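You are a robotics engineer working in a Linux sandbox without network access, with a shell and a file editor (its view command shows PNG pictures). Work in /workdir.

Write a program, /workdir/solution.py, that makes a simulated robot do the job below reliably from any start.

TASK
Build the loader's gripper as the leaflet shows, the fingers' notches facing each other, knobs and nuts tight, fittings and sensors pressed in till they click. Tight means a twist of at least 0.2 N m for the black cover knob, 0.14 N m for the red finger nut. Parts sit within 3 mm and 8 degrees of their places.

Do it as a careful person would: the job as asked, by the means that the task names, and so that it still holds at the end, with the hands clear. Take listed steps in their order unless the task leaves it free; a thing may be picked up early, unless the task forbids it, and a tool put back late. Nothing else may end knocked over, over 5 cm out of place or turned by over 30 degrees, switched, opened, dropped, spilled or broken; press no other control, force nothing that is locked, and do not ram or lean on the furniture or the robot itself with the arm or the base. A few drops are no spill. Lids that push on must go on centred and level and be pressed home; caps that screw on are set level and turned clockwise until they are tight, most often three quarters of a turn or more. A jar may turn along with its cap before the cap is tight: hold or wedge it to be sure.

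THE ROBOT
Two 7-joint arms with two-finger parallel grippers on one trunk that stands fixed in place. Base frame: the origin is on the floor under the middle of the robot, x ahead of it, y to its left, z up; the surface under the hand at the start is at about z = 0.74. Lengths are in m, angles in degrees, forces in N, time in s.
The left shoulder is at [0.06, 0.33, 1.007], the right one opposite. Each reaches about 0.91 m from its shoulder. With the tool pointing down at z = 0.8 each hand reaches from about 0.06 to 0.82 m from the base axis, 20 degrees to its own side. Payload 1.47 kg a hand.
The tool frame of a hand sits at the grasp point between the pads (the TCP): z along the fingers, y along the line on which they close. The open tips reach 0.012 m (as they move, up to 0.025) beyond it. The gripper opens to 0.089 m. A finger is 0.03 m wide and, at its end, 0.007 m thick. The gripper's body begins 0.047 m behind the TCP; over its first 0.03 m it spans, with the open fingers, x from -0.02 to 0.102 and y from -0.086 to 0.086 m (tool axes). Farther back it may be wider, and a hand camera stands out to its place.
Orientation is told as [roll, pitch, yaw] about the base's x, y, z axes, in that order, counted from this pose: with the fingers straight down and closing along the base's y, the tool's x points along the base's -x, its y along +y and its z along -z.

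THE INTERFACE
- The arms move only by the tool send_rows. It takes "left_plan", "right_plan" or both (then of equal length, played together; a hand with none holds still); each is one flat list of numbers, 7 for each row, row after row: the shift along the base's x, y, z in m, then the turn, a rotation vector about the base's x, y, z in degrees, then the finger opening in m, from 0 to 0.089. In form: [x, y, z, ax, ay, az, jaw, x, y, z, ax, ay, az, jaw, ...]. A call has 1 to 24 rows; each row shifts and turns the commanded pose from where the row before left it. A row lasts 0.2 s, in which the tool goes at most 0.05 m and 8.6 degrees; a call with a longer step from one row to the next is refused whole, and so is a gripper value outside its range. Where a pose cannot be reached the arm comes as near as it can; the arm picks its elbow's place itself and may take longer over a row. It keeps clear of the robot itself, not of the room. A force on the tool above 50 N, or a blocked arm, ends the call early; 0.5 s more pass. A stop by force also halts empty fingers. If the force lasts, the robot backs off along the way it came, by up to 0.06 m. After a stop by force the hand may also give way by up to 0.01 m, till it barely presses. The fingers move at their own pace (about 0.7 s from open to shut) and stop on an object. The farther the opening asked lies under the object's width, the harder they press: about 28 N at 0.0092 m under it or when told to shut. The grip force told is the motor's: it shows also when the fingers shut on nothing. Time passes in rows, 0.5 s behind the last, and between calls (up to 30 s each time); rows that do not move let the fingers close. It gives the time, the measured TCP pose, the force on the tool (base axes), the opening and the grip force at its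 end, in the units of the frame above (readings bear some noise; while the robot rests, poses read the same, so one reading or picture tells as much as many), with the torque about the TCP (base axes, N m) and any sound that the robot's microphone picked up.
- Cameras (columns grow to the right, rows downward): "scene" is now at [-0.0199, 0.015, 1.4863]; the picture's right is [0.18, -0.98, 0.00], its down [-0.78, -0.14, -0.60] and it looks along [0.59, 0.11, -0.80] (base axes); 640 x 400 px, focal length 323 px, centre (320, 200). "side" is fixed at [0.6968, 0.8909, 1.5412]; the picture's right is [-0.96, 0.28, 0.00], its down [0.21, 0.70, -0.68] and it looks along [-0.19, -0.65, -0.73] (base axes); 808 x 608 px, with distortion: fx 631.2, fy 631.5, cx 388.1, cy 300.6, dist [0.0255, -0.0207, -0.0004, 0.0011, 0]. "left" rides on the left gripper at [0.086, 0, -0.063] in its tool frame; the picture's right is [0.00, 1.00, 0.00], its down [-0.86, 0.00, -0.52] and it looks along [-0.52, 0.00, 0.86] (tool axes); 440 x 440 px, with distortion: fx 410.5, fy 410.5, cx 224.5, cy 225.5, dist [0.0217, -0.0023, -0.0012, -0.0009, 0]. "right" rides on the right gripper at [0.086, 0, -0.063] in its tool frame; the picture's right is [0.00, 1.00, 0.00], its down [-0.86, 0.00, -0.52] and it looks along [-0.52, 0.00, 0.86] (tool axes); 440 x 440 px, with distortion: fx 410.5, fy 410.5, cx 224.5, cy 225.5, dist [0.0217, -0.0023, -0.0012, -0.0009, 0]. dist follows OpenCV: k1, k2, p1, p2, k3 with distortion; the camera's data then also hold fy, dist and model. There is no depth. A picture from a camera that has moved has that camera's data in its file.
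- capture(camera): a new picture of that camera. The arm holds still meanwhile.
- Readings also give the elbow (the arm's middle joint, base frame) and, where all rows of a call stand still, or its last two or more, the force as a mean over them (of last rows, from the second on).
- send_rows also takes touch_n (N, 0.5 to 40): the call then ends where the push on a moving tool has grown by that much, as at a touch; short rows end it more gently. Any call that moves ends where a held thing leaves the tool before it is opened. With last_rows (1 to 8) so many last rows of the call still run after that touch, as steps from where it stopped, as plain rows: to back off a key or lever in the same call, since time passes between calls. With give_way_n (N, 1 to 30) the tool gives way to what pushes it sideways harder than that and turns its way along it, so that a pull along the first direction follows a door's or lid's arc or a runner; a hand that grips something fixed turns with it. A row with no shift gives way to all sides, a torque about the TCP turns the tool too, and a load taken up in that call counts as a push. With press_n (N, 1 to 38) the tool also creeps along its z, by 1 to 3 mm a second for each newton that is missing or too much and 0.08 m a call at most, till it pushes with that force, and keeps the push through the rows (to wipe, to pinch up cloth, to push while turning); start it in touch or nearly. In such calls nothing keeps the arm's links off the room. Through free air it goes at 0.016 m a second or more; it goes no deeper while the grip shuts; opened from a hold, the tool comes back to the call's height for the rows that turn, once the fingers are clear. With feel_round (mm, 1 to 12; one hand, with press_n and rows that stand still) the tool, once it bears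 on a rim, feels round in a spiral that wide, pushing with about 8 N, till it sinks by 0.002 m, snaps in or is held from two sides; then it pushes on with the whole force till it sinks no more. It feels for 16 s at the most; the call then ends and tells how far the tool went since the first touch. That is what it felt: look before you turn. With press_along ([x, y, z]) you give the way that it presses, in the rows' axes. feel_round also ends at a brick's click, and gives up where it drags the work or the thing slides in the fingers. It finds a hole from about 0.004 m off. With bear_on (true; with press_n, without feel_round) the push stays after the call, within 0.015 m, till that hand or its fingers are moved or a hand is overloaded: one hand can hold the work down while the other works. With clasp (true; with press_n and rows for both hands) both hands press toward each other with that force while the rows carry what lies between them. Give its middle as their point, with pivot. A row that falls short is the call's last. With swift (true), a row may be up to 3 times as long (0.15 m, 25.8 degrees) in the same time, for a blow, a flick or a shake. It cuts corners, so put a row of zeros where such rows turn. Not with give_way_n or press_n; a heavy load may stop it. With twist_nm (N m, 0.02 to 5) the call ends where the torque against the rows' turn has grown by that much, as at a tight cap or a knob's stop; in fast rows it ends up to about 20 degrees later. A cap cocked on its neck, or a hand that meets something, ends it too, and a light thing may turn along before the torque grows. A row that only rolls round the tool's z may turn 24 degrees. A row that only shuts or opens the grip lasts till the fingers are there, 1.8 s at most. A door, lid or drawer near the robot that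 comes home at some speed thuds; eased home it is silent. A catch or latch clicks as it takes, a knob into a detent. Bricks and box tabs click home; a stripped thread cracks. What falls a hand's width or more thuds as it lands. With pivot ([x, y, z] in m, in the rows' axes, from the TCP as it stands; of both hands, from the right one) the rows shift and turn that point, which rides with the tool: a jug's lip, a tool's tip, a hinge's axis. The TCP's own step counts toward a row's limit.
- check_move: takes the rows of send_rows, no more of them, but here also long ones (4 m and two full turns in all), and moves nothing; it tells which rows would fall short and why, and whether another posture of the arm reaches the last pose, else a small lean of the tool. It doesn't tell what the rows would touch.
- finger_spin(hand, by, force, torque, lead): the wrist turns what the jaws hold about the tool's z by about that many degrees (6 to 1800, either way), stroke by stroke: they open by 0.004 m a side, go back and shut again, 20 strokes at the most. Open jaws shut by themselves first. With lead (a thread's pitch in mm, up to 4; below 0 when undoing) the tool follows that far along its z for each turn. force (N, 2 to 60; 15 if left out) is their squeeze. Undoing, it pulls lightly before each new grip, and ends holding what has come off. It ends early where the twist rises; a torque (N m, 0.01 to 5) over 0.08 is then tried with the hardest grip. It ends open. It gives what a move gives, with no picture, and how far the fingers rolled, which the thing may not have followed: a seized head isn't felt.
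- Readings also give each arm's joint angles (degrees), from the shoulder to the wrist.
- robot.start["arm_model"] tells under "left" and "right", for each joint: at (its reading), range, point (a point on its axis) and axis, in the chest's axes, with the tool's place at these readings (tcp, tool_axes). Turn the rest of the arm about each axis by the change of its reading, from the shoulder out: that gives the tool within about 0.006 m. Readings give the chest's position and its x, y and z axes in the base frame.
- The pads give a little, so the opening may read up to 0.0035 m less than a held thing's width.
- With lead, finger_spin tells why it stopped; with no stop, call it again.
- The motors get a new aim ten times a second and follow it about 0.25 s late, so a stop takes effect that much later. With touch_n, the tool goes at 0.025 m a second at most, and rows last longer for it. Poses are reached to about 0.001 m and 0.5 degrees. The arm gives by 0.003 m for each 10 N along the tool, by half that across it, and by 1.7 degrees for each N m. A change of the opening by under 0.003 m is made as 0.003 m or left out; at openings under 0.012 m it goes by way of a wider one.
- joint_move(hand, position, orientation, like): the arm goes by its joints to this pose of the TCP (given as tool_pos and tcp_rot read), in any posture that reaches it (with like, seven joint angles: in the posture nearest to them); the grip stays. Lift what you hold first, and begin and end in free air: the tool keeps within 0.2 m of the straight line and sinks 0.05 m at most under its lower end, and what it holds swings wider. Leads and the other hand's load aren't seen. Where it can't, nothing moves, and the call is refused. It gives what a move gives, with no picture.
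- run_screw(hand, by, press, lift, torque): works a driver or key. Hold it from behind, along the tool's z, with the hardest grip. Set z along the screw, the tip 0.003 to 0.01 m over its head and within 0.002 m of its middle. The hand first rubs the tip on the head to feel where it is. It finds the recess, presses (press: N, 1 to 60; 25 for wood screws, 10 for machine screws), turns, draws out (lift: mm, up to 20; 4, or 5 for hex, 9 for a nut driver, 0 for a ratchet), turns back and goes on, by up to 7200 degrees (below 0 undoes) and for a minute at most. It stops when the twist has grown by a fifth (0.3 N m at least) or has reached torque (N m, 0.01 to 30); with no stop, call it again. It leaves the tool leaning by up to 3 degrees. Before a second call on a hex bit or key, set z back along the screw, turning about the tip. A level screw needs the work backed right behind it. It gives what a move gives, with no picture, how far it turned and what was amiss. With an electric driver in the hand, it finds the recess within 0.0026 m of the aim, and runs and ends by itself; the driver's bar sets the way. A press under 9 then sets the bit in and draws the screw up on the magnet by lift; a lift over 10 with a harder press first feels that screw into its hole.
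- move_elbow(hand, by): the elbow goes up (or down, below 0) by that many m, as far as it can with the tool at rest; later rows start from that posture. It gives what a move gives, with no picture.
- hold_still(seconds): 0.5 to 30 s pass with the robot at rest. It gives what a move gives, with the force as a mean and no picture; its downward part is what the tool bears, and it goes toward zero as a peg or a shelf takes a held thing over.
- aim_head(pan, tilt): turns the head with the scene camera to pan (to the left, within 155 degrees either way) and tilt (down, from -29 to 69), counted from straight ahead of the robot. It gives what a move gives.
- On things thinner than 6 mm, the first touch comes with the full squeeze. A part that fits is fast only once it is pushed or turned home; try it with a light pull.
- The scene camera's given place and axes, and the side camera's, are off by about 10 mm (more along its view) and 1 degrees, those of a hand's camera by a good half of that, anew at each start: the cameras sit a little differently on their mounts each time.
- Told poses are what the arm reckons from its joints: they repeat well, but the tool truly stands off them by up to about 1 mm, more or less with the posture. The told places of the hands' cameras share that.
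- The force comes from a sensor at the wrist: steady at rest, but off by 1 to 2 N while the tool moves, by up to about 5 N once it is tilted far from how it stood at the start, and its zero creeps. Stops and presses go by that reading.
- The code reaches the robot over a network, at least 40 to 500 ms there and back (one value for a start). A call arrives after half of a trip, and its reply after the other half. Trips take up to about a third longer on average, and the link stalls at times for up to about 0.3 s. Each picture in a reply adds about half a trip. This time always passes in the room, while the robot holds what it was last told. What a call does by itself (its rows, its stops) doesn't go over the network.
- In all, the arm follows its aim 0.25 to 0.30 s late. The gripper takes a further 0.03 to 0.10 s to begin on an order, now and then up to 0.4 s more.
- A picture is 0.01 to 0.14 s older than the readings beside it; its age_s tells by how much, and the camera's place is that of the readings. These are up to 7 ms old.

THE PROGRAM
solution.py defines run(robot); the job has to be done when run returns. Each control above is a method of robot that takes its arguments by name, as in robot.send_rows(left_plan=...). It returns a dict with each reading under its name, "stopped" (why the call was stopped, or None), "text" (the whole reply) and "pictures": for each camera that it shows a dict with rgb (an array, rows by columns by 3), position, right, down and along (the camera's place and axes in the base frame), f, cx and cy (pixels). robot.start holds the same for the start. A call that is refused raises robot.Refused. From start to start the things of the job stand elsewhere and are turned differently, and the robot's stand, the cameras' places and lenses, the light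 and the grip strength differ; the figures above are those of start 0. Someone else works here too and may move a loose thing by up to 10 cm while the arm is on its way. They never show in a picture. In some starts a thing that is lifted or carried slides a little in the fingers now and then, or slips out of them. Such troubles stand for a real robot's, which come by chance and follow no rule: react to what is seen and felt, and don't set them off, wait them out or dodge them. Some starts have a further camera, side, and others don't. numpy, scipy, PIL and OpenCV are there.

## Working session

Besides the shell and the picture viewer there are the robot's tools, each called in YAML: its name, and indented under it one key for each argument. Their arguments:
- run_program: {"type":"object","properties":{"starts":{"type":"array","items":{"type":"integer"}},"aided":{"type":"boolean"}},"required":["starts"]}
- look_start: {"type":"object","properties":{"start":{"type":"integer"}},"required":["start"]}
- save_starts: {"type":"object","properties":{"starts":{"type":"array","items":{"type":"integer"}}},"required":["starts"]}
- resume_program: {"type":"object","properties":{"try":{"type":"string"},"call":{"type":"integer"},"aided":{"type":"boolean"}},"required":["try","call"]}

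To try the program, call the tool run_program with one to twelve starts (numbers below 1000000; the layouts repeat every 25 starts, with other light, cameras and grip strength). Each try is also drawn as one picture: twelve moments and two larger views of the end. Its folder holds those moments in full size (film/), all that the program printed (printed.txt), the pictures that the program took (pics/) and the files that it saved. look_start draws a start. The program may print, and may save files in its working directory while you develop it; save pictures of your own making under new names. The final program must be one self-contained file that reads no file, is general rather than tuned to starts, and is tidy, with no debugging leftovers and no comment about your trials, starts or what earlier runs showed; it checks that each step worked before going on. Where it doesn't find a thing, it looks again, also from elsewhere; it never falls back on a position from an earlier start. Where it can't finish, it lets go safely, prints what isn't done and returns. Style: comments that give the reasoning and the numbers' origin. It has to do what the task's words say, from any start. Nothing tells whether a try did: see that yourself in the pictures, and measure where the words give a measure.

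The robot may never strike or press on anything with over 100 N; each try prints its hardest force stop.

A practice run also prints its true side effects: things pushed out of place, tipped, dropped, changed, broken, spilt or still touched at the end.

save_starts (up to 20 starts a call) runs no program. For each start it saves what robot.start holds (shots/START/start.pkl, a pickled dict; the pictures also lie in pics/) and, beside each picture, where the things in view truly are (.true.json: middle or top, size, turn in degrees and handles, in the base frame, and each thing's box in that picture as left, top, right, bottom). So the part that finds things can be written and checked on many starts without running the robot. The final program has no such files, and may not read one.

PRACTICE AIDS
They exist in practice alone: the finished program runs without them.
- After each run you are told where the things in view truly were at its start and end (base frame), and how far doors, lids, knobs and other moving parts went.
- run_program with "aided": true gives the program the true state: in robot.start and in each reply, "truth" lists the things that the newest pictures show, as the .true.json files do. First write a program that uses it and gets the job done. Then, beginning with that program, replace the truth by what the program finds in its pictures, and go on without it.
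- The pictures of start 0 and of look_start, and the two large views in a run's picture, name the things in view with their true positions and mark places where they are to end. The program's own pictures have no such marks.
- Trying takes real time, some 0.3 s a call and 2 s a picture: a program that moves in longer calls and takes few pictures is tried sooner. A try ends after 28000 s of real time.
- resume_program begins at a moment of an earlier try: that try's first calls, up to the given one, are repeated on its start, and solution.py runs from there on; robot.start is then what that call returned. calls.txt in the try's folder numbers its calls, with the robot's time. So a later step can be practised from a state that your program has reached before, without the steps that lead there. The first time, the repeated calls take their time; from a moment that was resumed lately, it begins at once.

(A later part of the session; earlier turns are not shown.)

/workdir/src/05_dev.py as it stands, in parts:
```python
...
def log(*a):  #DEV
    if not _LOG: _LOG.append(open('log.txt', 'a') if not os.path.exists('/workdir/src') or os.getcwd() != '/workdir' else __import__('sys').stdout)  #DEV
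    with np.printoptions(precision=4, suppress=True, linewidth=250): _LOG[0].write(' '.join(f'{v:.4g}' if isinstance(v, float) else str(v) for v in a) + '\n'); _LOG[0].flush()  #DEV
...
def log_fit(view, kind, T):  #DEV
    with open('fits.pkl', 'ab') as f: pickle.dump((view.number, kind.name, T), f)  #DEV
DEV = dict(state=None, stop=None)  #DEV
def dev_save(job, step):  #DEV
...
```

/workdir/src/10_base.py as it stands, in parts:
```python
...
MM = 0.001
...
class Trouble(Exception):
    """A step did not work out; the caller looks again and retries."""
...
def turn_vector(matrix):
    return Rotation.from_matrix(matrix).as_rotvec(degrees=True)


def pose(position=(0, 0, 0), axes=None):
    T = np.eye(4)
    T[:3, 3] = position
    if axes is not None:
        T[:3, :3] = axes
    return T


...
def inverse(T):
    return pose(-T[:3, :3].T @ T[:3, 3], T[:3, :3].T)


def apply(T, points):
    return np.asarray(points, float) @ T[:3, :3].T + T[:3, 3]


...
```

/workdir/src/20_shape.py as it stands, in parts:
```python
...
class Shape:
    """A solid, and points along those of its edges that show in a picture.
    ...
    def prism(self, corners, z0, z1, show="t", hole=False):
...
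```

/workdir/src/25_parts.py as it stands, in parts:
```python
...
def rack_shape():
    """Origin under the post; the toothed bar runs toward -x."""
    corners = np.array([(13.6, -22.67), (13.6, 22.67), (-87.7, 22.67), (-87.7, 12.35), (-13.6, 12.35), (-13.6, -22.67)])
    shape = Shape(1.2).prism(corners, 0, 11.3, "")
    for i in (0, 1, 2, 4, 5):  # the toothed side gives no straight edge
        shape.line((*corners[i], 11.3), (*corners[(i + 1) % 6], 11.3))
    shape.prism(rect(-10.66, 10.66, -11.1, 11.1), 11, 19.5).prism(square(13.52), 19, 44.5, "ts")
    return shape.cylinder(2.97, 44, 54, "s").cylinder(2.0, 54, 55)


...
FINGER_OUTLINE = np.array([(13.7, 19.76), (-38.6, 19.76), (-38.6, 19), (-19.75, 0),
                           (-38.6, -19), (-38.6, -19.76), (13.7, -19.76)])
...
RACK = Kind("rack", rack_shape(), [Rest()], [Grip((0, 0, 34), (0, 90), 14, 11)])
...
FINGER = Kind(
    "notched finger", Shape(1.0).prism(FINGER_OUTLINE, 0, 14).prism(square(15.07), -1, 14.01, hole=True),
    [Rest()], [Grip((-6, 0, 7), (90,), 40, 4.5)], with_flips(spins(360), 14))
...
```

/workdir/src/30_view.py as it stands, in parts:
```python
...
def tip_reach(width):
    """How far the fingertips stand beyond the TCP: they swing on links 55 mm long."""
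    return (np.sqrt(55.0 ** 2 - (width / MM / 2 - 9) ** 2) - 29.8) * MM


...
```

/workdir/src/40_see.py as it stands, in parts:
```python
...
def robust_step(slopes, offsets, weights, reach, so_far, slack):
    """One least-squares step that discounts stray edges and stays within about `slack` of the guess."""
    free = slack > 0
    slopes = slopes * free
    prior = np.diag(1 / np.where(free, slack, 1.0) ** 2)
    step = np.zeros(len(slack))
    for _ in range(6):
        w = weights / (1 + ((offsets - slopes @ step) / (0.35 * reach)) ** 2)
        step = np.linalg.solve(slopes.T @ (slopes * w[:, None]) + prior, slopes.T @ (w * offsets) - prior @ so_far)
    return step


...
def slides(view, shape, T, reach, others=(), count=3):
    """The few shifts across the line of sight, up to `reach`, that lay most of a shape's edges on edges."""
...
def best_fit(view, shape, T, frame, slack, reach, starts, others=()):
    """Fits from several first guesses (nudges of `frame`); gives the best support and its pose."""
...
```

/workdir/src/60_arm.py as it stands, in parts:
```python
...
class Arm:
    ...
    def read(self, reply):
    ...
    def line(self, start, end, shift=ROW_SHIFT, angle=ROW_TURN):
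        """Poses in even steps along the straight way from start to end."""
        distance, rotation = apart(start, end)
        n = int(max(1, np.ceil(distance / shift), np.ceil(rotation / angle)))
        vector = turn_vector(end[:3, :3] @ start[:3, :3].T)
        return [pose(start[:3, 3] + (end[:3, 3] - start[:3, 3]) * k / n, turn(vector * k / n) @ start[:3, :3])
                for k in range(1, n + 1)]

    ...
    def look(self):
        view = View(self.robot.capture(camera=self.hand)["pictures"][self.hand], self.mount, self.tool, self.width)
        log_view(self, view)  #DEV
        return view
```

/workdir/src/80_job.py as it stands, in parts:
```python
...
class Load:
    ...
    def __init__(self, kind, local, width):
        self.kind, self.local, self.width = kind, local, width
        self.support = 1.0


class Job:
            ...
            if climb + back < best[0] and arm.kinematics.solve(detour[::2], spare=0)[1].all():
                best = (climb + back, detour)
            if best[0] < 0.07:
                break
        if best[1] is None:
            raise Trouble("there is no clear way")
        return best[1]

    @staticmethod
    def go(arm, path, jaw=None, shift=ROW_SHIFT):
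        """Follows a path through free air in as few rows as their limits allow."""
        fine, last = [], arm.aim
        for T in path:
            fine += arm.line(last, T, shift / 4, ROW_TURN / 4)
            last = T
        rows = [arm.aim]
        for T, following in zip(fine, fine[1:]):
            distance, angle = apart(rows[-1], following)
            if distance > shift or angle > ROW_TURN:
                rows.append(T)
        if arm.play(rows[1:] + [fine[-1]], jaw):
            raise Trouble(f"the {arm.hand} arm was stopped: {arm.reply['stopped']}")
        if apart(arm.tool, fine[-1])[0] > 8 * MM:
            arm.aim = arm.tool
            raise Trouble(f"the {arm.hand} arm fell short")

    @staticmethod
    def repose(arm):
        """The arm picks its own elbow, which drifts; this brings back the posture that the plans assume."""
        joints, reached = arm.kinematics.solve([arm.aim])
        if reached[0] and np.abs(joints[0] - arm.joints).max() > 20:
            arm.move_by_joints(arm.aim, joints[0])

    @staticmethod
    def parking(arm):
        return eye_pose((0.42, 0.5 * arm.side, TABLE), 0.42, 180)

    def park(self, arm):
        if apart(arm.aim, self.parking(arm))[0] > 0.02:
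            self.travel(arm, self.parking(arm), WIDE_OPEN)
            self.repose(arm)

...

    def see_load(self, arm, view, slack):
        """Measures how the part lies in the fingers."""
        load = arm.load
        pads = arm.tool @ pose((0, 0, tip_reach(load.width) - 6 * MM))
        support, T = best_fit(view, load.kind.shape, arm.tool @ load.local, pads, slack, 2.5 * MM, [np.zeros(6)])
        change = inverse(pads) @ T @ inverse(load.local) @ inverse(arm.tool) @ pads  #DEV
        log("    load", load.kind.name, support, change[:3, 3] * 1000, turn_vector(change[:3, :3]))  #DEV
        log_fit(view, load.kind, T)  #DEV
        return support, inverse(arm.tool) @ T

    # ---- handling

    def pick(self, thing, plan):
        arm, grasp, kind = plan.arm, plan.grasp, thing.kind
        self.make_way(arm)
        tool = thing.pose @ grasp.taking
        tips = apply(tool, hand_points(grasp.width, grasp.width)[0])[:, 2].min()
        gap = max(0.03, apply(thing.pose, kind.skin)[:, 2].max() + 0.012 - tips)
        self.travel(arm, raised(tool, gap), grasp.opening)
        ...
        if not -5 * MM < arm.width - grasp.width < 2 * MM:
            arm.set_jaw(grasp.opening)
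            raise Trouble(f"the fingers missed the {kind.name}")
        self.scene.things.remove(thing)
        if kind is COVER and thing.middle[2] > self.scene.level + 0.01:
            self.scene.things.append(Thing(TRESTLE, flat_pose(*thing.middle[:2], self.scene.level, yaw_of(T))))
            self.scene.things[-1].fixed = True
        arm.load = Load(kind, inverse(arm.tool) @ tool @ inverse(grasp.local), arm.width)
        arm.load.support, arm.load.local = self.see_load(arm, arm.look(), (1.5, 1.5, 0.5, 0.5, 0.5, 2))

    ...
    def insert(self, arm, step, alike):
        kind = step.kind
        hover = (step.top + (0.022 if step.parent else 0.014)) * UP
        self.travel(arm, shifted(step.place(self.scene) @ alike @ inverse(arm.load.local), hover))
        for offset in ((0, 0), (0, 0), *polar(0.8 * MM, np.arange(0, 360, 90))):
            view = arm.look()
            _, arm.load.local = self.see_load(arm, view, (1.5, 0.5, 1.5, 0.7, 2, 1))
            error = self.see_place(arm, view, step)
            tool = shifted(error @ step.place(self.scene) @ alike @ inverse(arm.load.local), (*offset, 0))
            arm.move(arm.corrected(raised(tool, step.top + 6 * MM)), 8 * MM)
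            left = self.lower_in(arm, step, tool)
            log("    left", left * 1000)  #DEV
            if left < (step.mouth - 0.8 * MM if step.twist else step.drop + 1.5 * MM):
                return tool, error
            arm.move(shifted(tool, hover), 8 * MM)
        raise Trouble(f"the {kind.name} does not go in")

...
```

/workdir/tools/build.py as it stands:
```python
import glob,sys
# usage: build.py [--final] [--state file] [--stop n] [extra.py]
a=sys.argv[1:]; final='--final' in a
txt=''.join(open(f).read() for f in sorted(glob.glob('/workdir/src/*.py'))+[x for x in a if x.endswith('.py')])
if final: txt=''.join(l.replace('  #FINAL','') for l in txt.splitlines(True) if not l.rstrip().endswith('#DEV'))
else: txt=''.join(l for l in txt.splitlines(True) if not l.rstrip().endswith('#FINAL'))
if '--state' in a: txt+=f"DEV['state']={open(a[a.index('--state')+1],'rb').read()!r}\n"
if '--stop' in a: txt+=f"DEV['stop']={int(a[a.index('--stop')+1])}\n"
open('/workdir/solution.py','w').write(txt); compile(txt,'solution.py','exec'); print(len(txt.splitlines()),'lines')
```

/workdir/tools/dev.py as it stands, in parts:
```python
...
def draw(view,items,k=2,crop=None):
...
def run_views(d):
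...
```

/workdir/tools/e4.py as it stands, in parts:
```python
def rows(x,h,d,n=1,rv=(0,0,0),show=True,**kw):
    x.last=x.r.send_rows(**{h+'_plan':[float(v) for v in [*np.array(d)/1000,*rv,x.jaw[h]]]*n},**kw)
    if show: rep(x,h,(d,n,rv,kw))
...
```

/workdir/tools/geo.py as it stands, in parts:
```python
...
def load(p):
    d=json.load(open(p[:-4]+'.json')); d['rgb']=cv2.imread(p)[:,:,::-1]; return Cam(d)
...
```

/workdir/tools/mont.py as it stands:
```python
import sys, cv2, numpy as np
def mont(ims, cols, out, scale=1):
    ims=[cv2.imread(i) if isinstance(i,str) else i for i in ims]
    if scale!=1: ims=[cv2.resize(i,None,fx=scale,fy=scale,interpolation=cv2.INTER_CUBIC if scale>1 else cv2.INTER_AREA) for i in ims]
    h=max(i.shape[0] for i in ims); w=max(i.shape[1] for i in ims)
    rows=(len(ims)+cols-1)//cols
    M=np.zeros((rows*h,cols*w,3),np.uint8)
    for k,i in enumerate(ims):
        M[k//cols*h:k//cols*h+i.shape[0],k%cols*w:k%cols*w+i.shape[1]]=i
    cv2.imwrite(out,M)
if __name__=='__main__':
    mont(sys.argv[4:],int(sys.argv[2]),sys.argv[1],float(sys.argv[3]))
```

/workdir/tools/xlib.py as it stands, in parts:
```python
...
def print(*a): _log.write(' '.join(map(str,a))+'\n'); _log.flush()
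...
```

run_program:
  starts: [1,4]

```text
start 1: the program ran to its end; ended at 279 s after 146 calls; force stops 0; side effects: none; picture: runs/011_start1/film.png
truly, at the start (base frame, m): brass pinion middle [0.691, -0.054, 0.754], turned 49.0 degrees; slotted cover middle [0.705, 0.227, 0.757], turned -81.0 degrees; rack slide middle [0.435, 0.022, 0.767], turned 13.0 degrees; blue riser block middle [0.776, -0.085, 0.746], turned 70.0 degrees; notched finger middle [0.767, -0.144, 0.747], turned 21.0 degrees; rack slide middle [0.532, 0.254, 0.767], turned -54.0 degrees; blue riser block middle [0.498, -0.064, 0.746], turned 48.0 degrees; notched finger middle [0.564, -0.327, 0.747], turned -159.0 degrees; black cover knob middle [0.391, 0.14, 0.748], turned -133.0 degrees; red finger nut middle [0.442, -0.119, 0.748], turned 84.0 degrees; brass air fitting middle [0.541, -0.244, 0.748], turned -142.0 degrees; orange jaw sensor middle [0.447, -0.292, 0.748], turned 55.0 degrees; black cover knob middle [0.692, 0.07, 0.748], turned 96.0 degrees; red finger nut middle [0.699, -0.118, 0.748], turned 154.0 degrees; brass air fitting middle [0.638, -0.306, 0.748], turned 31.0 degrees; orange jaw sensor middle [0.494, -0.12, 0.748], turned 162.0 degrees
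truly, at the end (base frame, m): brass pinion middle [0.62, -0.05, 0.79], turned 48.0 degrees; slotted cover middle [0.62, -0.05, 0.791], turned -90.0 degrees; rack slide middle [0.62, -0.065, 0.803], turned -90.0 degrees; blue riser block middle [0.776, -0.085, 0.746], turned 70.0 degrees; notched finger middle [0.767, -0.144, 0.747], turned 21.0 degrees; rack slide middle [0.62, -0.034, 0.803], turned 89.0 degrees; blue riser block middle [0.498, -0.064, 0.746], turned 48.0 degrees; notched finger middle [0.564, -0.327, 0.747], turned -159.0 degrees; black cover knob middle [0.391, 0.14, 0.748], turned -133.0 degrees; red finger nut middle [0.442, -0.119, 0.748], turned 84.0 degrees; brass air fitting middle [0.541, -0.244, 0.748], turned -142.0 degrees; orange jaw sensor middle [0.447, -0.292, 0.748], turned 55.0 degrees; black cover knob middle [0.692, 0.07, 0.748], turned 96.0 degrees; red finger nut middle [0.699, -0.118, 0.748], turned 154.0 degrees; brass air fitting middle [0.638, -0.306, 0.748], turned 31.0 degrees; orange jaw sensor middle [0.494, -0.12, 0.748], turned 162.0 degrees
dev stop

start 4: the program ran to its end; ended at 269 s after 142 calls; force stops 0; side effects: none; picture: runs/011_start4/film.png
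truly, at the start (base frame, m): brass pinion middle [0.828, -0.074, 0.754], turned 10.0 degrees; slotted cover middle [0.769, 0.291, 0.757], turned -70.0 degrees; rack slide middle [0.475, 0.125, 0.767], turned -4.0 degrees; blue riser block middle [0.695, -0.374, 0.746], turned -53.0 degrees; notched finger middle [0.582, 0.182, 0.747], turned -19.0 degrees; rack slide middle [0.626, 0.336, 0.767], turned -31.0 degrees; blue riser block middle [0.61, -0.338, 0.746], turned 23.0 degrees; notched finger middle [0.501, -0.005, 0.747], turned -25.0 degrees; black cover knob middle [0.459, 0.214, 0.748], turned -54.0 degrees; red finger nut middle [0.627, -0.257, 0.748], turned 91.0 degrees; brass air fitting middle [0.85, -0.288, 0.748], turned -56.0 degrees; orange jaw sensor middle [0.902, -0.367, 0.748], turned 47.0 degrees; black cover knob middle [0.539, 0.306, 0.748], turned -81.0 degrees; red finger nut middle [0.826, -0.457, 0.748], turned 77.0 degrees; brass air fitting middle [0.608, -0.192, 0.748], turned 117.0 degrees; orange jaw sensor middle [0.691, -0.17, 0.748], turned -146.0 degrees
truly, at the end (base frame, m): brass pinion middle [0.67, 0.0, 0.79], turned 22.0 degrees; slotted cover middle [0.67, 0.0, 0.791], turned -90.0 degrees; rack slide middle [0.669, -0.015, 0.803], turned -90.0 degrees; blue riser block middle [0.695, -0.374, 0.746], turned -53.0 degrees; notched finger middle [0.582, 0.182, 0.747], turned -19.0 degrees; rack slide middle [0.67, 0.016, 0.803], turned 90.0 degrees; blue riser block middle [0.61, -0.338, 0.746], turned 23.0 degrees; notched finger middle [0.501, -0.005, 0.747], turned -25.0 degrees; black cover knob middle [0.459, 0.214, 0.748], turned -54.0 degrees; red finger nut middle [0.627, -0.257, 0.748], turned 91.0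 degrees; brass air fitting middle [0.85, -0.288, 0.748], turned -56.0 degrees; orange jaw sensor middle [0.902, -0.367, 0.748], turned 47.0 degrees; black cover knob middle [0.539, 0.306, 0.748], turned -81.0 degrees; red finger nut middle [0.826, -0.457, 0.748], turned 77.0 degrees; brass air fitting middle [0.608, -0.192, 0.748], turned 117.0 degrees; orange jaw sensor middle [0.691, -0.17, 0.748], turned -146.0 degrees
dev stop
```

```bash
cd /workdir && cat > tools/brief.sh <<'EOF'
#!/bin/bash
# brief.sh rundir [from-step-pattern]
awk -v p="${2:-STEP}" '$0~"^STEP" && $0~p {on=1} on' $1/log.txt | grep -v -e '^      seen' -e ' pic ' -e '^    #' | sed -E 's/([0-9]\.[0-9]{2})[0-9]+/\1/g; s/ +/ /g'
EOF
chmod +x tools/brief.sh; tools/brief.sh runs/011_start1; grep -h -e touch runs/011_start1/log.txt | cut -c1-230 | sed -E 's/ +/ /g'
```

```text
STEP pinion at #41 real 98
 plan right True 0.51 0 [ 0.62 -0.05 0.77] 0.02
 pregrasp pinion 0.83 [0.42 0.22 0. ] 0
 load pinion 0.84 [ 0.11 0.93 -0.23] [-0.02 -0.46 -0.01]
 load pinion 0.88 [-0.19 0.22 0.31] [-0.09 -0.77 -0.00]
 error [-0.15 -0.38 0.09] [-0.03 0.05 0.06] (np.float64(0.74), 593)
 left -0.26
 error [-0.31 -0.24 0.11] [-0.09 0.07 0.10] (np.float64(0.78), 622)
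 sits pinion (np.float64(0.89), 143) [ 0.06 0.08 -0.07] [-0.14 0.73 -0.00]
STEP left rack at #64 real 133
 plan left True 0.27 8.53e-07 [0.62 0.00 0.77] 0.02
 pregrasp rack 0.86 [ 0.17 -0.39 0. ] 0.15
 load rack 0.89 [ 0.18 -0.17 -0.25] [-0.01 0.02 0.09]
 load rack 0.85 [-0.37 0.20 -1.37] [-0.29 -0.89 -0.74]
 error [ 0.23 -0.47 0.13] [ 0.03 0.21 -0.06] (np.float64(0.81), 510)
 left 1.68
 load rack 0.85 [ 1.18 -0.15 -0.84] [-0.17 -1.27 -0.43]
 error [ 0.10 -0.41 0.20] [ 0.04 0.25 -0.07] (np.float64(0.81), 499)
 left 12.13
 load rack 0.90 [-1.58 -0.19 1.68] [ 0.28 -0.60 0.31 ]
 error [ 0.14 -0.36 0.16] [ 0.04 0.25 -0.06] (np.float64(0.83), 497)
 left 0.51
 error [ 0.11 -0.58 0.12] [ 0.06 0.22 -0.11] (np.float64(0.84), 496)
 sits left rack (np.float64(0.89), 269) [ 0.73 -0.24 0.79] [ 0.04 -0.03 -0.68]
STEP right rack at #101 real 187
 plan right True 0.14 1.20e-06 [ 0.62 -0.10 0.77] 0.02
 pregrasp rack 0.86 [0.36 0.30 0. ] -0.14
 load rack 0.90 [ 0.15 0.69 -0.35] [-0.09 -0.01 -0.04]
 load rack 0.86 [1.01 0.22 0.30 ] [-0.39 1.51 -1.01]
 error [-0.50 -0.14 0.50] [ 0.17 -0.19 -0.09] (np.float64(0.83), 505)
 left 0.12
 error [-0.69 -0.18 -0.05] [ 0.14 -0.03 -0.09] (np.float64(0.82), 601)
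 sits right rack (np.float64(0.90), 337) [-0.98 0.02 0.03] [-0.45 -0.12 -0.13]
STEP cover at #125 real 225
 plan left True 0.21 0 [ 0.62 -0.05 0.78 ] 0.07
 pregrasp cover 0.94 [-0.30 0.00 0. ] -0.10
 load cover 0.93 [ 0.23 -0.19 -0.19] [0.13 0.11 0.00]
 load cover 0.92 [ 0.14 -0.09 0.52] [ 0.03 0.08 -0.01]
 error [0.03 0.23 0.30] [-0.00 0.01 -0.10] (np.float64(0.11), 489)
 left 0.66
 error [-0.13 0.08 -0.14] [-0.19 -0.00 -0.04] (np.float64(0.89), 309)
 sits cover (np.float64(0.90), 326) [-0.15 -0.10 0.02] [-0.08 -0.09 -0.30]
STEP left knob at #147 real 265
 #50 t=121.0 r 6 {'touch_n': 5} [691.2 -55. 779.4] [0.1, -0.1, -150.2] e [-0.2 0.3 -0.6] F [ 0.1 0.1 -0.1] Mz 0 w 0.0288 [ 28 57 -8 61 8 62 -10]
 #61 t=136.5 r 20 {'touch_n': 4} [619.5 -49.6 816.2] [0.0, 1.5, -150.1] e [0.7 0.2 2. ] F [0.2 0.5 0. ] Mz 0 w 0.0168 [ 34 39 -10 88 8 52 -8] stopped in row 20 (right hand): the force on the tool changed by as much as was
 #71 t=154.7 l 6 {'touch_n': 5} [554.4 224.5 789. ] [0.1, 0.2, 126.2] e [-0.5 0.7 0.4] F [ 0.7 -0.4 0.2] Mz 0 w 0.0259 [ 23 22 -12 120 8 38 -47]
 #82 t=173.0 l 16 {'touch_n': 4} [620.8 2.3 825.4] [-0.5, 0.8, -90.6] e [-0.2 0.7 4.3] F [ 0.9 0. -2.3] Mz 0.06 w 0.0139 [ 51 49 -31 75 25 64 107] stopped in row 15 (left hand): the force on the tool changed by as muc
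 #90 t=183.5 l 16 {'touch_n': 4} [621. 1.1 835. ] [-0.9, 1.9, -90.8] e [ 0.7 0.2 14.8] F [ 1.9 0.3 -3. ] Mz 0.1 w 0.0139 [ 51 49 -31 73 23 66 108] stopped in row 7 (left hand): the force on the tool changed by as much 
 #98 t=195.1 l 16 {'touch_n': 4} [620.9 1.9 825.1] [-0.4, 2.8, -90.8] e [-0.4 0.1 3.9] F [ 1. -0.3 -2.2] Mz 0.03 w 0.0139 [ 51 49 -30 74 22 65 108] stopped in row 16 (left hand): the force on the tool changed by as muc
 #110 t=220.1 r 7 {'touch_n': 5} [470.4 29.5 788.1] [0.0, 0.0, -76.7] e [ 0. -0. -0.3] F [0.4 0.3 0. ] Mz 0.01 w 0.0257 [ 43 28 -2 110 1 42 -63]
 #122 t=238.1 r 16 {'touch_n': 4} [ 619.7 -101.8 825.3] [-0.6, -1.1, 179.0] e [0.5 0.1 3. ] F [ 1.2 0.8 -2.4] Mz 0.01 w 0.0139 [ 39 37 -22 91 17 56 13] stopped in row 16 (right hand): the force on the tool changed by as 
 #133 t=258.6 l 6 {'touch_n': 5} [705.4 227.8 774. ] [0.1, 0.1, 99.3] e [-0.3 0.6 0.4] F [0.3 0.3 0.1] Mz 0 w 0.0708 [ 14 49 -8 77 8 54 -76]
 #144 t=275.8 l 21 {'touch_n': 4} [620.2 -50.2 809.5] [0.1, -0.2, 89.8] e [-0.8 -0.6 3.7] F [ 0.5 0. -1.7] Mz -0.01 w 0.0581 [ 36 52 -4 66 3 62 -58] stopped in row 19 (left hand): the force on the tool changed by as mu
```

```bash
cd /workdir && cat >> tools/dev.py <<'EOF'
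KINDS={k.name:k for k in list(globals().values()) if isinstance(k,Kind)}
def run_fits(d):
    f=open(d+'/fits.pkl','rb'); out={}
    while True:
        try: n,k,T=pickle.load(f); out.setdefault(n,[]).append((KINDS[k],T))
        except EOFError: return out
def show(d,nums,cols=3,k=1.0,out='v/a.png',plain=False):
    vs={v.number:v for v in run_views(d) if v.number in nums}; F=run_fits(d); ims=[]
    for n in nums:
        fs=[] if plain else F.get(n,[])
        im=draw(vs[n],[(a.shape,T,[(b.shape,U) for b,U in fs if b is not a]) for a,T in fs],k) if fs else cv2.resize(vs[n].rgb[:,:,::-1],None,fx=k,fy=k,interpolation=cv2.INTER_CUBIC)
        cv2.putText(im,str(n),(4,16),0,.6,(0,255,255),1); ims.append(im)
    while len(ims)%cols: ims.append(ims[0]*0)
    cv2.imwrite(out,np.vstack([np.hstack(ims[i:i+cols]) for i in range(0,len(ims),cols)]))
EOF
python3 - <<'EOF'
exec(open('/workdir/tools/dev.py').read())
F=run_fits('runs/011_start1'); print({n:[k.name for k,T in v] for n,v in F.items()})
ns=[n for n,v in F.items() if v[0][0] is RACK and len(v)==2]
show('runs/011_start1',[ns[0],ns[-1]],2,1.5)
EOF
```

```text
{48: ['pinion'], 52: ['pinion'], 55: ['pinion', 'body'], 64: ['body', 'pinion'], 69: ['rack'], 73: ['rack'], 76: ['rack', 'body'], 84: ['rack', 'body'], 92: ['rack', 'body'], 101: ['body', 'rack'], 108: ['rack'], 112: ['rack'], 116: ['rack', 'body'], 125: ['body', 'rack'], 131: ['cover'], 135: ['cover'], 138: ['cover', 'body'], 147: ['body', 'cover']}
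```

View /workdir/v/a.png

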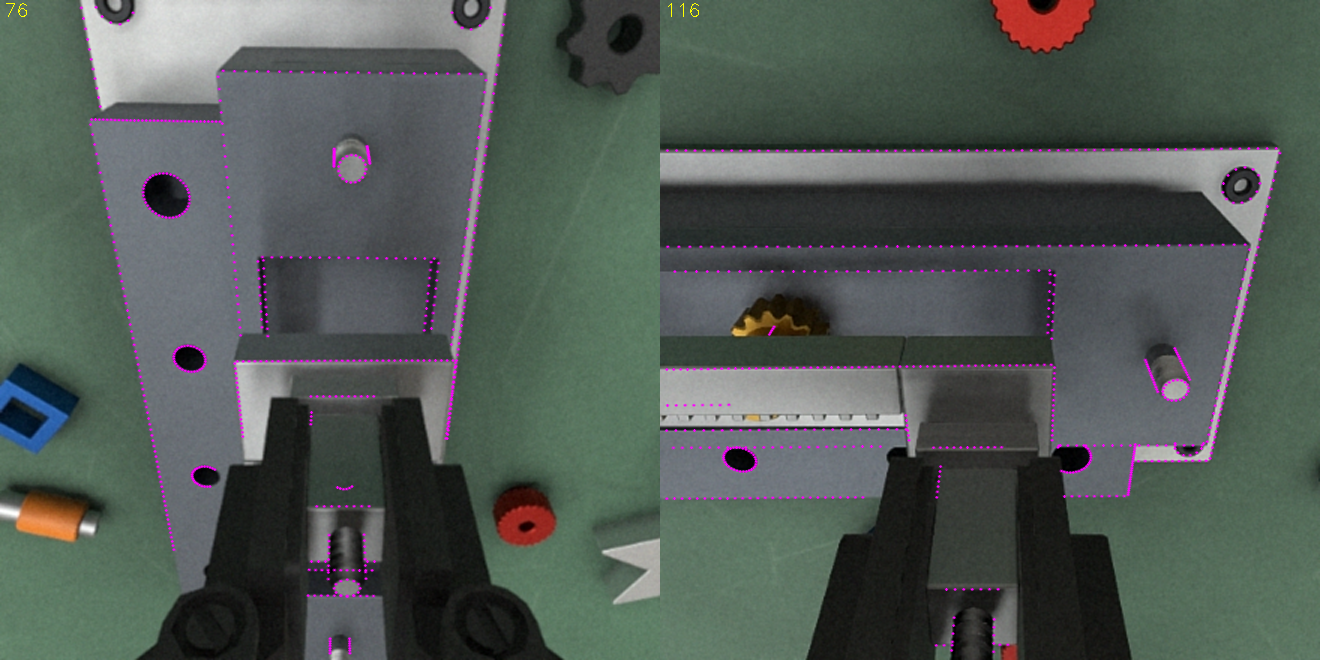

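```bash
cd /workdir && python3 - <<'EOF'
p='src/40_see.py'; s=open(p).read()
s=s.replace('''    step = np.zeros(len(slack))
''','''    step = np.zeros(len(slack))
    # Neighbouring points err alike, so all together count as 40 that are good to a pixel.
    weights = weights * min(1.0, 40 / max(weights.sum(), 1.0))
''')
open(p,'w').write(s)
p='src/25_parts.py'; s=open(p).read()
s=s.replace('''    for i in (0, 1, 2, 4, 5):  # the toothed side gives no straight edge
        shape.line((*corners[i], 11.3), (*corners[(i + 1) % 6], 11.3))''','''    for i, z in itertools.product((0, 1, 2, 4, 5), (0, 11.3)):  # the toothed side gives no straight edge
        shape.line((*corners[i], z), (*corners[(i + 1) % 6], z))''')
s=s.replace('Shape(1.0).prism(FINGER_OUTLINE, 0, 14)','Shape(1.0).prism(FINGER_OUTLINE, 0, 14, "tb")')
open(p,'w').write(s)
p='src/80_job.py'; s=open(p).read()
a=s.index('    def see_load(self'); b=s.index('    # ---- handling')
s=s[:a]+'''    @staticmethod
    def see_load(arm, view, slack=(0.3, 0.5, 0.3, 0.15, 0.15, 0.15)):
        """Measures how the part lies in the fingers; True if it has slid since the last look.

        Flat pads leave it three ways to slide: along their two sides, and by turning between them.
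        One camera tells those less well than the grasp did, so a slide has to show plainly.
        """
        load, shape = arm.load, arm.load.kind.shape
        pads, known = arm.tool @ pose((0, 0, tip_reach(load.width) - 6 * MM)), arm.tool @ load.local
        support, T = best_fit(view, shape, known, pads, slack, 1 * MM, [np.zeros(6)])
        starts = [(*(shift @ pads[:3, :3] / MM * (1, 0, 1)), 0, 0, 0) for shift in slides(view, shape, known, 0.008)]
        starts += [(x, 0, z, 0, pitch, 0) for x, z in ((0, 0), (0, 4)) for pitch in (-8, 0, 8)]
        other_support, other = best_fit(view, shape, known, pads, (4, 0.5, 4, 0.3, 6, 0.3), 2 * MM, starts)
        moved = np.abs(apply(other, load.kind.skin) - apply(T, load.kind.skin)).max()
        slid = other_support > support + 0.03 and moved > 0.8 * MM
        for U in (T, other):  #DEV
            change = inverse(pads) @ U @ inverse(known) @ pads  #DEV
            log("    load", load.kind.name, support if U is T else other_support, change[:3, 3] * 1000, turn_vector(change[:3, :3]), "SLID" * (bool(slid) and U is other))  #DEV
        support, T = (other_support, other) if slid else (support, T)
        log_fit(view, load.kind, T)  #DEV
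        if support < 0.4:
            raise Trouble(f"it does not show how the {load.kind.name} lies in the fingers")
        load.local = inverse(arm.tool) @ T
        return slid

'''+s[b:]
s=s.replace('''        arm.load.support, arm.load.local = self.see_load(arm, arm.look(), (1.5, 1.5, 0.5, 0.5, 0.5, 2))''','''        self.see_load(arm, arm.look(), (1, 1.5, 0.3, 0.2, 0.2, 0.4))''')
s=s.replace('''            _, arm.load.local = self.see_load(arm, view, (1.5, 0.5, 1.5, 0.7, 2, 1))
''','''            self.see_load(arm, view)
''')
s=s.replace('''        self.support = 1.0
''','')
s=s.replace('step.drop + 1.5 * MM):','step.drop + 2.5 * MM):')
open(p,'w').write(s)
p='src/05_dev.py'; s=open(p).read()
s=s.replace("DEV = dict(state=None, stop=None)  #DEV","DEV = dict(state=None, stop=None, skip=())  #DEV")
open(p,'w').write(s)
EOF
tail -2 runs/011_start1/calls.txt | cut -c1-200; python3 tools/build.py --state runs/011_start1/state4.z --stop 6
```

```text
145 278.6 s send_rows
146 278.9 s capture
1754 lines
```

resume_program:
  try: "011_start1"
  call: 146

```text
start 1: the program ran to its end; ended at 557 s after 137 calls; force stops 0; side effects: none; picture: runs/012_start1/film.png
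truly, at the start (base frame, m): brass pinion middle [0.691, -0.054, 0.754], turned 49.0 degrees; slotted cover middle [0.705, 0.227, 0.757], turned -81.0 degrees; rack slide middle [0.435, 0.022, 0.767], turned 13.0 degrees; blue riser block middle [0.776, -0.085, 0.746], turned 70.0 degrees; notched finger middle [0.767, -0.144, 0.747], turned 21.0 degrees; rack slide middle [0.532, 0.254, 0.767], turned -54.0 degrees; blue riser block middle [0.498, -0.064, 0.746], turned 48.0 degrees; notched finger middle [0.564, -0.327, 0.747], turned -159.0 degrees; black cover knob middle [0.391, 0.14, 0.748], turned -133.0 degrees; red finger nut middle [0.442, -0.119, 0.748], turned 84.0 degrees; brass air fitting middle [0.541, -0.244, 0.748], turned -142.0 degrees; orange jaw sensor middle [0.447, -0.292, 0.748], turned 55.0 degrees; black cover knob middle [0.692, 0.07, 0.748], turned 96.0 degrees; red finger nut middle [0.699, -0.118, 0.748], turned 154.0 degrees; brass air fitting middle [0.638, -0.306, 0.748], turned 31.0 degrees; orange jaw sensor middle [0.494, -0.12, 0.748], turned 162.0 degrees
truly, at the end (base frame, m): brass pinion middle [0.62, -0.05, 0.79], turned 48.0 degrees; slotted cover middle [0.62, -0.049, 0.791], turned -90.0 degrees; rack slide middle [0.62, -0.065, 0.803], turned -90.0 degrees; blue riser block middle [0.776, -0.085, 0.746], turned 70.0 degrees; notched finger middle [0.767, -0.144, 0.747], turned 21.0 degrees; rack slide middle [0.62, -0.034, 0.803], turned 89.0 degrees; blue riser block middle [0.498, -0.064, 0.746], turned 48.0 degrees; notched finger middle [0.564, -0.327, 0.747], turned -159.0 degrees; black cover knob middle [0.62, 0.048, 0.803], turned 61.0 degrees; red finger nut middle [0.442, -0.119, 0.748], turned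 84.0 degrees; brass air fitting middle [0.541, -0.244, 0.748], turned -142.0 degrees; orange jaw sensor middle [0.447, -0.292, 0.748], turned 55.0 degrees; black cover knob middle [0.62, -0.148, 0.803], turned -69.0 degrees; red finger nut middle [0.699, -0.118, 0.748], turned 154.0 degrees; brass air fitting middle [0.638, -0.306, 0.748], turned 31.0 degrees; orange jaw sensor middle [0.494, -0.12, 0.748], turned 162.0 degrees
dev stop
```

```bash
cd /workdir && tools/brief.sh runs/012_start1 | tr '\n' ';' | cut -c1-3000; echo; cat > tools/rows.sh <<'EOF'
#!/bin/bash
# rows.sh rundir from to
awk -v a=$2 -v b=$3 '/^    #/{n=substr($1,2)+0; if(n>=a&&n<=b&&$2!="pic")print}' $1/log.txt | sed -E "s/ +/ /g; s/stopped in row ([0-9]+) \((left|right) hand\):/STOP \1/; s/the force on the tool changed by as much.*/touch/; s/ \[[-0-9 ]+ ([-0-9]+)\]( |$)/ j7=\1 /; s/\[ /[/g" | cut -c1-${4:-190}
EOF
chmod +x tools/rows.sh; tools/rows.sh runs/012_start1 20 62
```

```text
STEP left knob at #1 real 164; plan right True 0.06 0 [0.61 0.04 0.79 ] 0.04; pregrasp knob 0.84 [0.65 0.19 0. ] -0.13; load knob 0.85 [-0.39 1.10 -0.14] [-0.00 -0.06 0.04] ; load knob 0.86 [-1.38 0.99 0.61] [-0.00 -1.05 -0.00] ; load knob 0.80 [0.29 0.01 0.28] [-0.00 -0.03 -0.00] ; load knob 0.81 [-0.06 0.01 0.58] [-0.01 -0.52 0.02] ; error [ 0.06 -0.47 0.11] [ 0.01 0.03 -0.04] (np.float64(0.79), 337); left 7.24; height 6.54; height 4.64; height 2.44; height 0.44; height -1.65; height -3.45; height -4.65; error [-0.09 -0.33 0.04] [-0.03 -0.02 -0. ] (np.float64(0.82), 291); sits left knob (np.float64(0.80), 169) [-1.12 -0.32 -0.99] [ 0.68 -1.75 -7.60];STEP right knob at #62 real 296; plan left False 0.77 8.53e-07 [0.44 0.01 0.74] 0.03; pregrasp knob 0.69 [ 0.38 -0.65 0. ] 0.18; load knob 0.65 [-0.31 0.94 -0.04] [ 0.00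 -0.01 0.06] ; load knob 0.68 [-2.43 0.96 1.44] [-0.00 1.06 0.10] ; plan right True 0.04 0 [ 0.62 -0.14 0.79 ] 0.04; pregrasp knob 0.85 [ 0.97 -0.47 0. ] 0.02; load knob 0.81 [-0.21 0.83 -0.17] [ 0.02 -0.09 0.08] ; load knob 0.84 [-1.17 0.73 0.55] [ 0.07 -1.13 0.00] ; load knob 0.73 [0.17 0.34 0.13] [ 0.00 -0.04 -0.01] ; load knob 0.76 [-0.67 0.33 0.82] [ 0.07 -1.17 -0.00] SLID; error [-0.40 -0.45 -0.09] [0.02 0.10 0.04] (np.float64(0.84), 199); left 6.83; height 6.43; height 4.63; height 2.13; height 0.33; height -1.56; height -3.66; height -5.36; error [-0.65 -0.07 -0.06] [0.04 0.00 0.00 ] (np.float64(0.84), 285); sits right knob (np.float64(0.78), 169) [-1.45 0.19 -1.29] [-0.43 -1.47 10.98];STEP left riser at #138 real 456;

 #20 t=309.3 r 1 [619.6 48.5 835.3] [-0.1, 0.5, -128.0] e [0. 0.4 0.7] F [-0.1 0.7 -0.6] Mz 0 w 0.0269 j7=-19 
 #21 t=311.7 r 15 {'touch_n': 4} [619.3 47.5 831. ] [-0.3, 0.9, -127.5] e [0.1 -0.1 10.4] F [0.4 0.3 -0.3] Mz 0.01 w 0.0269 j7=-20 STOP 8 touch
 #22 t=315.0 r 12 {'twist_nm': 0.1} [619.7 48.2 830.3] [0.1, -1.1, 52.6] e [0.4 0.7 -0.1] F [2.4 1.9 -0.3] Mz 0.03 w 0.0269 j7=147 
 #23 t=316.2 r 1 [619. 47.5 829.8] [0.1, -1.1, 52.6] e [-0.3 -0. -0.6] F [0.6 0. -0.2] Mz 0 w 0.036 j7=147 
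 #24 t=319.8 r 14 [618.8 47.9 828.9] [0.7, -0.7, 7.6] e [-0.5 0.4 -1.5] F [0.2 0. -0.5] Mz 0 w 0.036 j7=-144 
 #25 t=321.0 r 1 [619. 48.1 829.8] [0.7, -0.7, 7.5] e [-0.3 0.6 -0.6] F [0.3 0.5 -0.1] Mz -0.01 w 0.0269 j7=-144 
 #26 t=326.7 r 20 {'twist_nm': 0.1} [619.2 47.4 828.4] [-0.1, -1.4, 67.2] e [-0.1 -0.1 -0.9] F [-0.1 0.4 2.9] Mz 0.03 w 0.0269 j7=134 
 #27 t=327.9 r 1 [619.3 47.5 827.4] [0.2, -1.2, 67.7] e [-0. -0. -1.9] F [0.4 0.3 -0.3] Mz 0 w 0.036 j7=133 
 #28 t=331.6 r 14 [618.8 48.5 827.8] [0.7, -0.8, 22.8] e [-0.5 1. -1.5] F [0.3 0.5 -0.3] Mz 0 w 0.036 j7=-159 
 #29 t=332.8 r 1 [619. 48.1 827.9] [0.7, -0.8, 22.6] e [-0.3 0.6 -1.4] F [0.4 0.4 -0.2] Mz -0.01 w 0.0269 j7=-159 
 #30 t=338.2 r 21 {'twist_nm': 0.1} [619.5 47.6 826.2] [-0.1, -1.0, 67.4] e [0.2 0.1 -2. ] F [-0.4 0.1 1.6] Mz 0.02 w 0.0269 j7=134 
 #31 t=339.4 r 1 [619.4 47.7 824.6] [-0.1, -1.0, 67.4] e [0.1 0.2 -3.6] F [0.2 0.3 -0.3] Mz 0 w 0.0355 j7=134 
 #32 t=343.1 r 14 [619.2 47.7 824.9] [0.7, -0.8, 22.7] e [-0.1 0.2 -3.3] F [0.2 0.1 -0.2] Mz 0.01 w 0.0355 j7=-159 
 #33 t=344.3 r 1 [618.9 48. 825.7] [0.7, -0.7, 22.6] e [-0.4 0.5 -2.5] F [0.2 0.2 0. ] Mz 0.01 w 0.0269 j7=-159 
 #34 t=349.5 r 21 {'twist_nm': 0.1} [619.3 47.6 824.2] [-0.1, -1.2, 67.4] e [-0. 0. -2.9] F [-0.3 0.5 2.4] Mz 0.03 w 0.0264 j7=134 
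 #35 t=350.7 r 1 [619.2 47.6 823.3] [-0.1, -1.3, 67.4] e [-0.1 0. -3.8] F [0. 0.1 -0.1] Mz 0 w 0.0355 j7=134 
 #36 t=354.3 r 14 [619. 48.5 823.9] [0.9, -0.8, 22.8] e [-0.3 0.9 -3.2] F [0.2 0.8 -0.4] Mz 0.01 w 0.0355 j7=-159 
 #37 t=355.5 r 1 [619.3 48.1 823.7] [0.9, -0.8, 22.5] e [-0. 0.5 -3.4] F [0.4 0.6 -0.3] Mz 0 w 0.0269 j7=-158 
 #38 t=360.9 r 21 {'twist_nm': 0.1} [619.4 48. 822.1] [-0.1, -1.3, 67.2] e [0.1 0.4 -4. ] F [-0.5 0. 2. ] Mz 0.01 w 0.0264 j7=134 
 #39 t=362.2 r 1 [619.4 48. 821.2] [-0.1, -1.3, 67.3] e [0.1 0.4 -4.9] F [0.3 0.1 -0.3] Mz 0 w 0.0355 j7=134 
 #40 t=365.8 r 14 [618.9 47.6 821.3] [0.8, -0.7, 22.7] e [-0.4 0. -4.8] F [0.3 0.1 -0.1] Mz 0 w 0.0355 j7=-159 
 #41 t=367.0 r 1 [618.9 48. 821.9] [0.8, -0.7, 22.4] e [-0.4 0.4 -4.2] F [0. 0.7 -0.1] Mz -0.02 w 0.0264 j7=-158 
 #42 t=372.8 r 21 {'twist_nm': 0.1} [619.5 47.7 820.3] [-0.1, -1.3, 67.4] e [0.2 0.1 -4.7] F [-0.1 1. 2.5] Mz 0.02 w 0.0264 j7=134 
 #43 t=374.0 r 1 [619.2 47.6 818.9] [-0.1, -1.3, 67.3] e [-0.1 0. -6.1] F [0.3 0.5 -0.1] Mz 0.01 w 0.0355 j7=134 
 #44 t=377.8 r 14 [618.9 48.3 819.1] [0.7, -0.8, 22.7] e [-0.4 0.7 -5.9] F [0.2 0.3 -0.1] Mz 0.01 w 0.0355 j7=-158 
 #45 t=379.0 r 1 [619.3 48.1 819.6] [0.7, -0.8, 22.4] e [-0. 0.5 -5.4] F [0.7 0.4 -0.1] Mz 0 w 0.0264 j7=-158 
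 #46 t=382.0 r 21 {'twist_nm': 0.1} [619.5 48.4 819.1] [-0.2, 0.6, -123.4] e [0.2 0.8 -4.8] F [0. 1.3 0.9] Mz -0.02 w 0.0264 j7=-23 STOP 12 the torque grew by the amount asked; the commanded
 #47 t=383.3 r 1 [619.5 48.4 819.2] [-0.2, 0.6, -123.4] e [0. 0. 0.1] F [0.7 1. 0. ] Mz -0.01 w 0.0264 j7=-23 
 #48 t=384.7 r 3 [619.5 48.4 819.1] [-0.2, 0.6, -127.8] e [0. 0. 0.] F [0.8 0.2 0.1] Mz 0.03 w 0.0264 j7=-19 
 #49 t=386.1 r 3 [619.5 48.4 819.1] [-0.2, 0.6, -132.2] e [0. 0. 0.] F [0.4 0.4 -0.4] Mz 0.02 w 0.0264 j7=-14 
 #50 t=387.6 r 3 [619.5 48.4 819.1] [-0.2, 0.6, -136.7] e [0. 0. 0.] F [0.7 0.6 -0.1] Mz 0.03 w 0.0264 j7=-10 
 #51 t=389.0 r 3 [619.4 48.4 819.1] [-0.2, 0.6, -141.3] e [-0.1 0. 0. ] F [0.3 0.3 -0.2] Mz 0.04 w 0.0264 j7=-6 
 #52 t=390.4 r 3 [619.4 48.4 819.1] [-0.2, 0.6, -145.5] e [-0.1 0. 0. ] F [0.6 0.2 -0.1] Mz 0.04 w 0.0264 j7=-2 
 #53 t=391.9 r 3 [619.4 48.4 819.1] [-0.1, 0.6, -150.0] e [-0.1 0. 0. ] F [-0.3 0.1 0.2] Mz 0.03 w 0.0264 j7=2 
 #54 t=393.3 r 3 [619.5 48.4 819.1] [-0.2, 0.4, -154.7] e [0. 0. 0.] F [0.9 0.7 -0.4] Mz 0.03 w 0.0264 j7=6 
 #55 t=394.7 r 3 [619.5 48.4 819. ] [-0.2, 0.4, -159.4] e [0. 0. -0.1] F [0.7 0.2 0. ] Mz 0.04 w 0.0264 j7=11 
 #56 t=396.1 r 3 [619.5 48.4 819. ] [-0.2, 0.4, -163.6] e [0. 0. -0.1] F [0.4 0.2 0.2] Mz 0.05 w 0.0264 j7=15 
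 #57 t=397.5 r 3 [619.5 48.3 819. ] [-0.2, 0.4, -168.3] e [0. -0.1 -0.1] F [0.4 0.5 0.6] Mz 0.06 w 0.0264 j7=19 
 #58 t=398.9 r 3 [619.6 48.3 819. ] [-0.3, 0.2, -172.7] e [0.1 -0.1 -0.1] F [-0.2 0.3 -0.3] Mz 0.06 w 0.0264 j7=23 
 #59 t=400.4 r 3 [619.6 48.3 819. ] [-0.3, 0.2, -177.5] e [0.1 -0.1 -0.1] F [0.1 -0.2 0.1] Mz 0.03 w 0.0264 j7=28 
 #60 t=401.6 r 1 [619.6 48.4 819. ] [-0.3, 0.2, -177.5] e [0.1 0. -0.1] F [0.4 0.3 -0.2] Mz 0 w 0.0365 j7=28 
 #61 t=403.2 r 4 [619.4 48.2 863.9] [-0.3, 0.2, -177.5] e [-0.1 -0.2 -0.2] F [0.5 0.5 -0.3] Mz 0 w 0.0365 j7=28 
```

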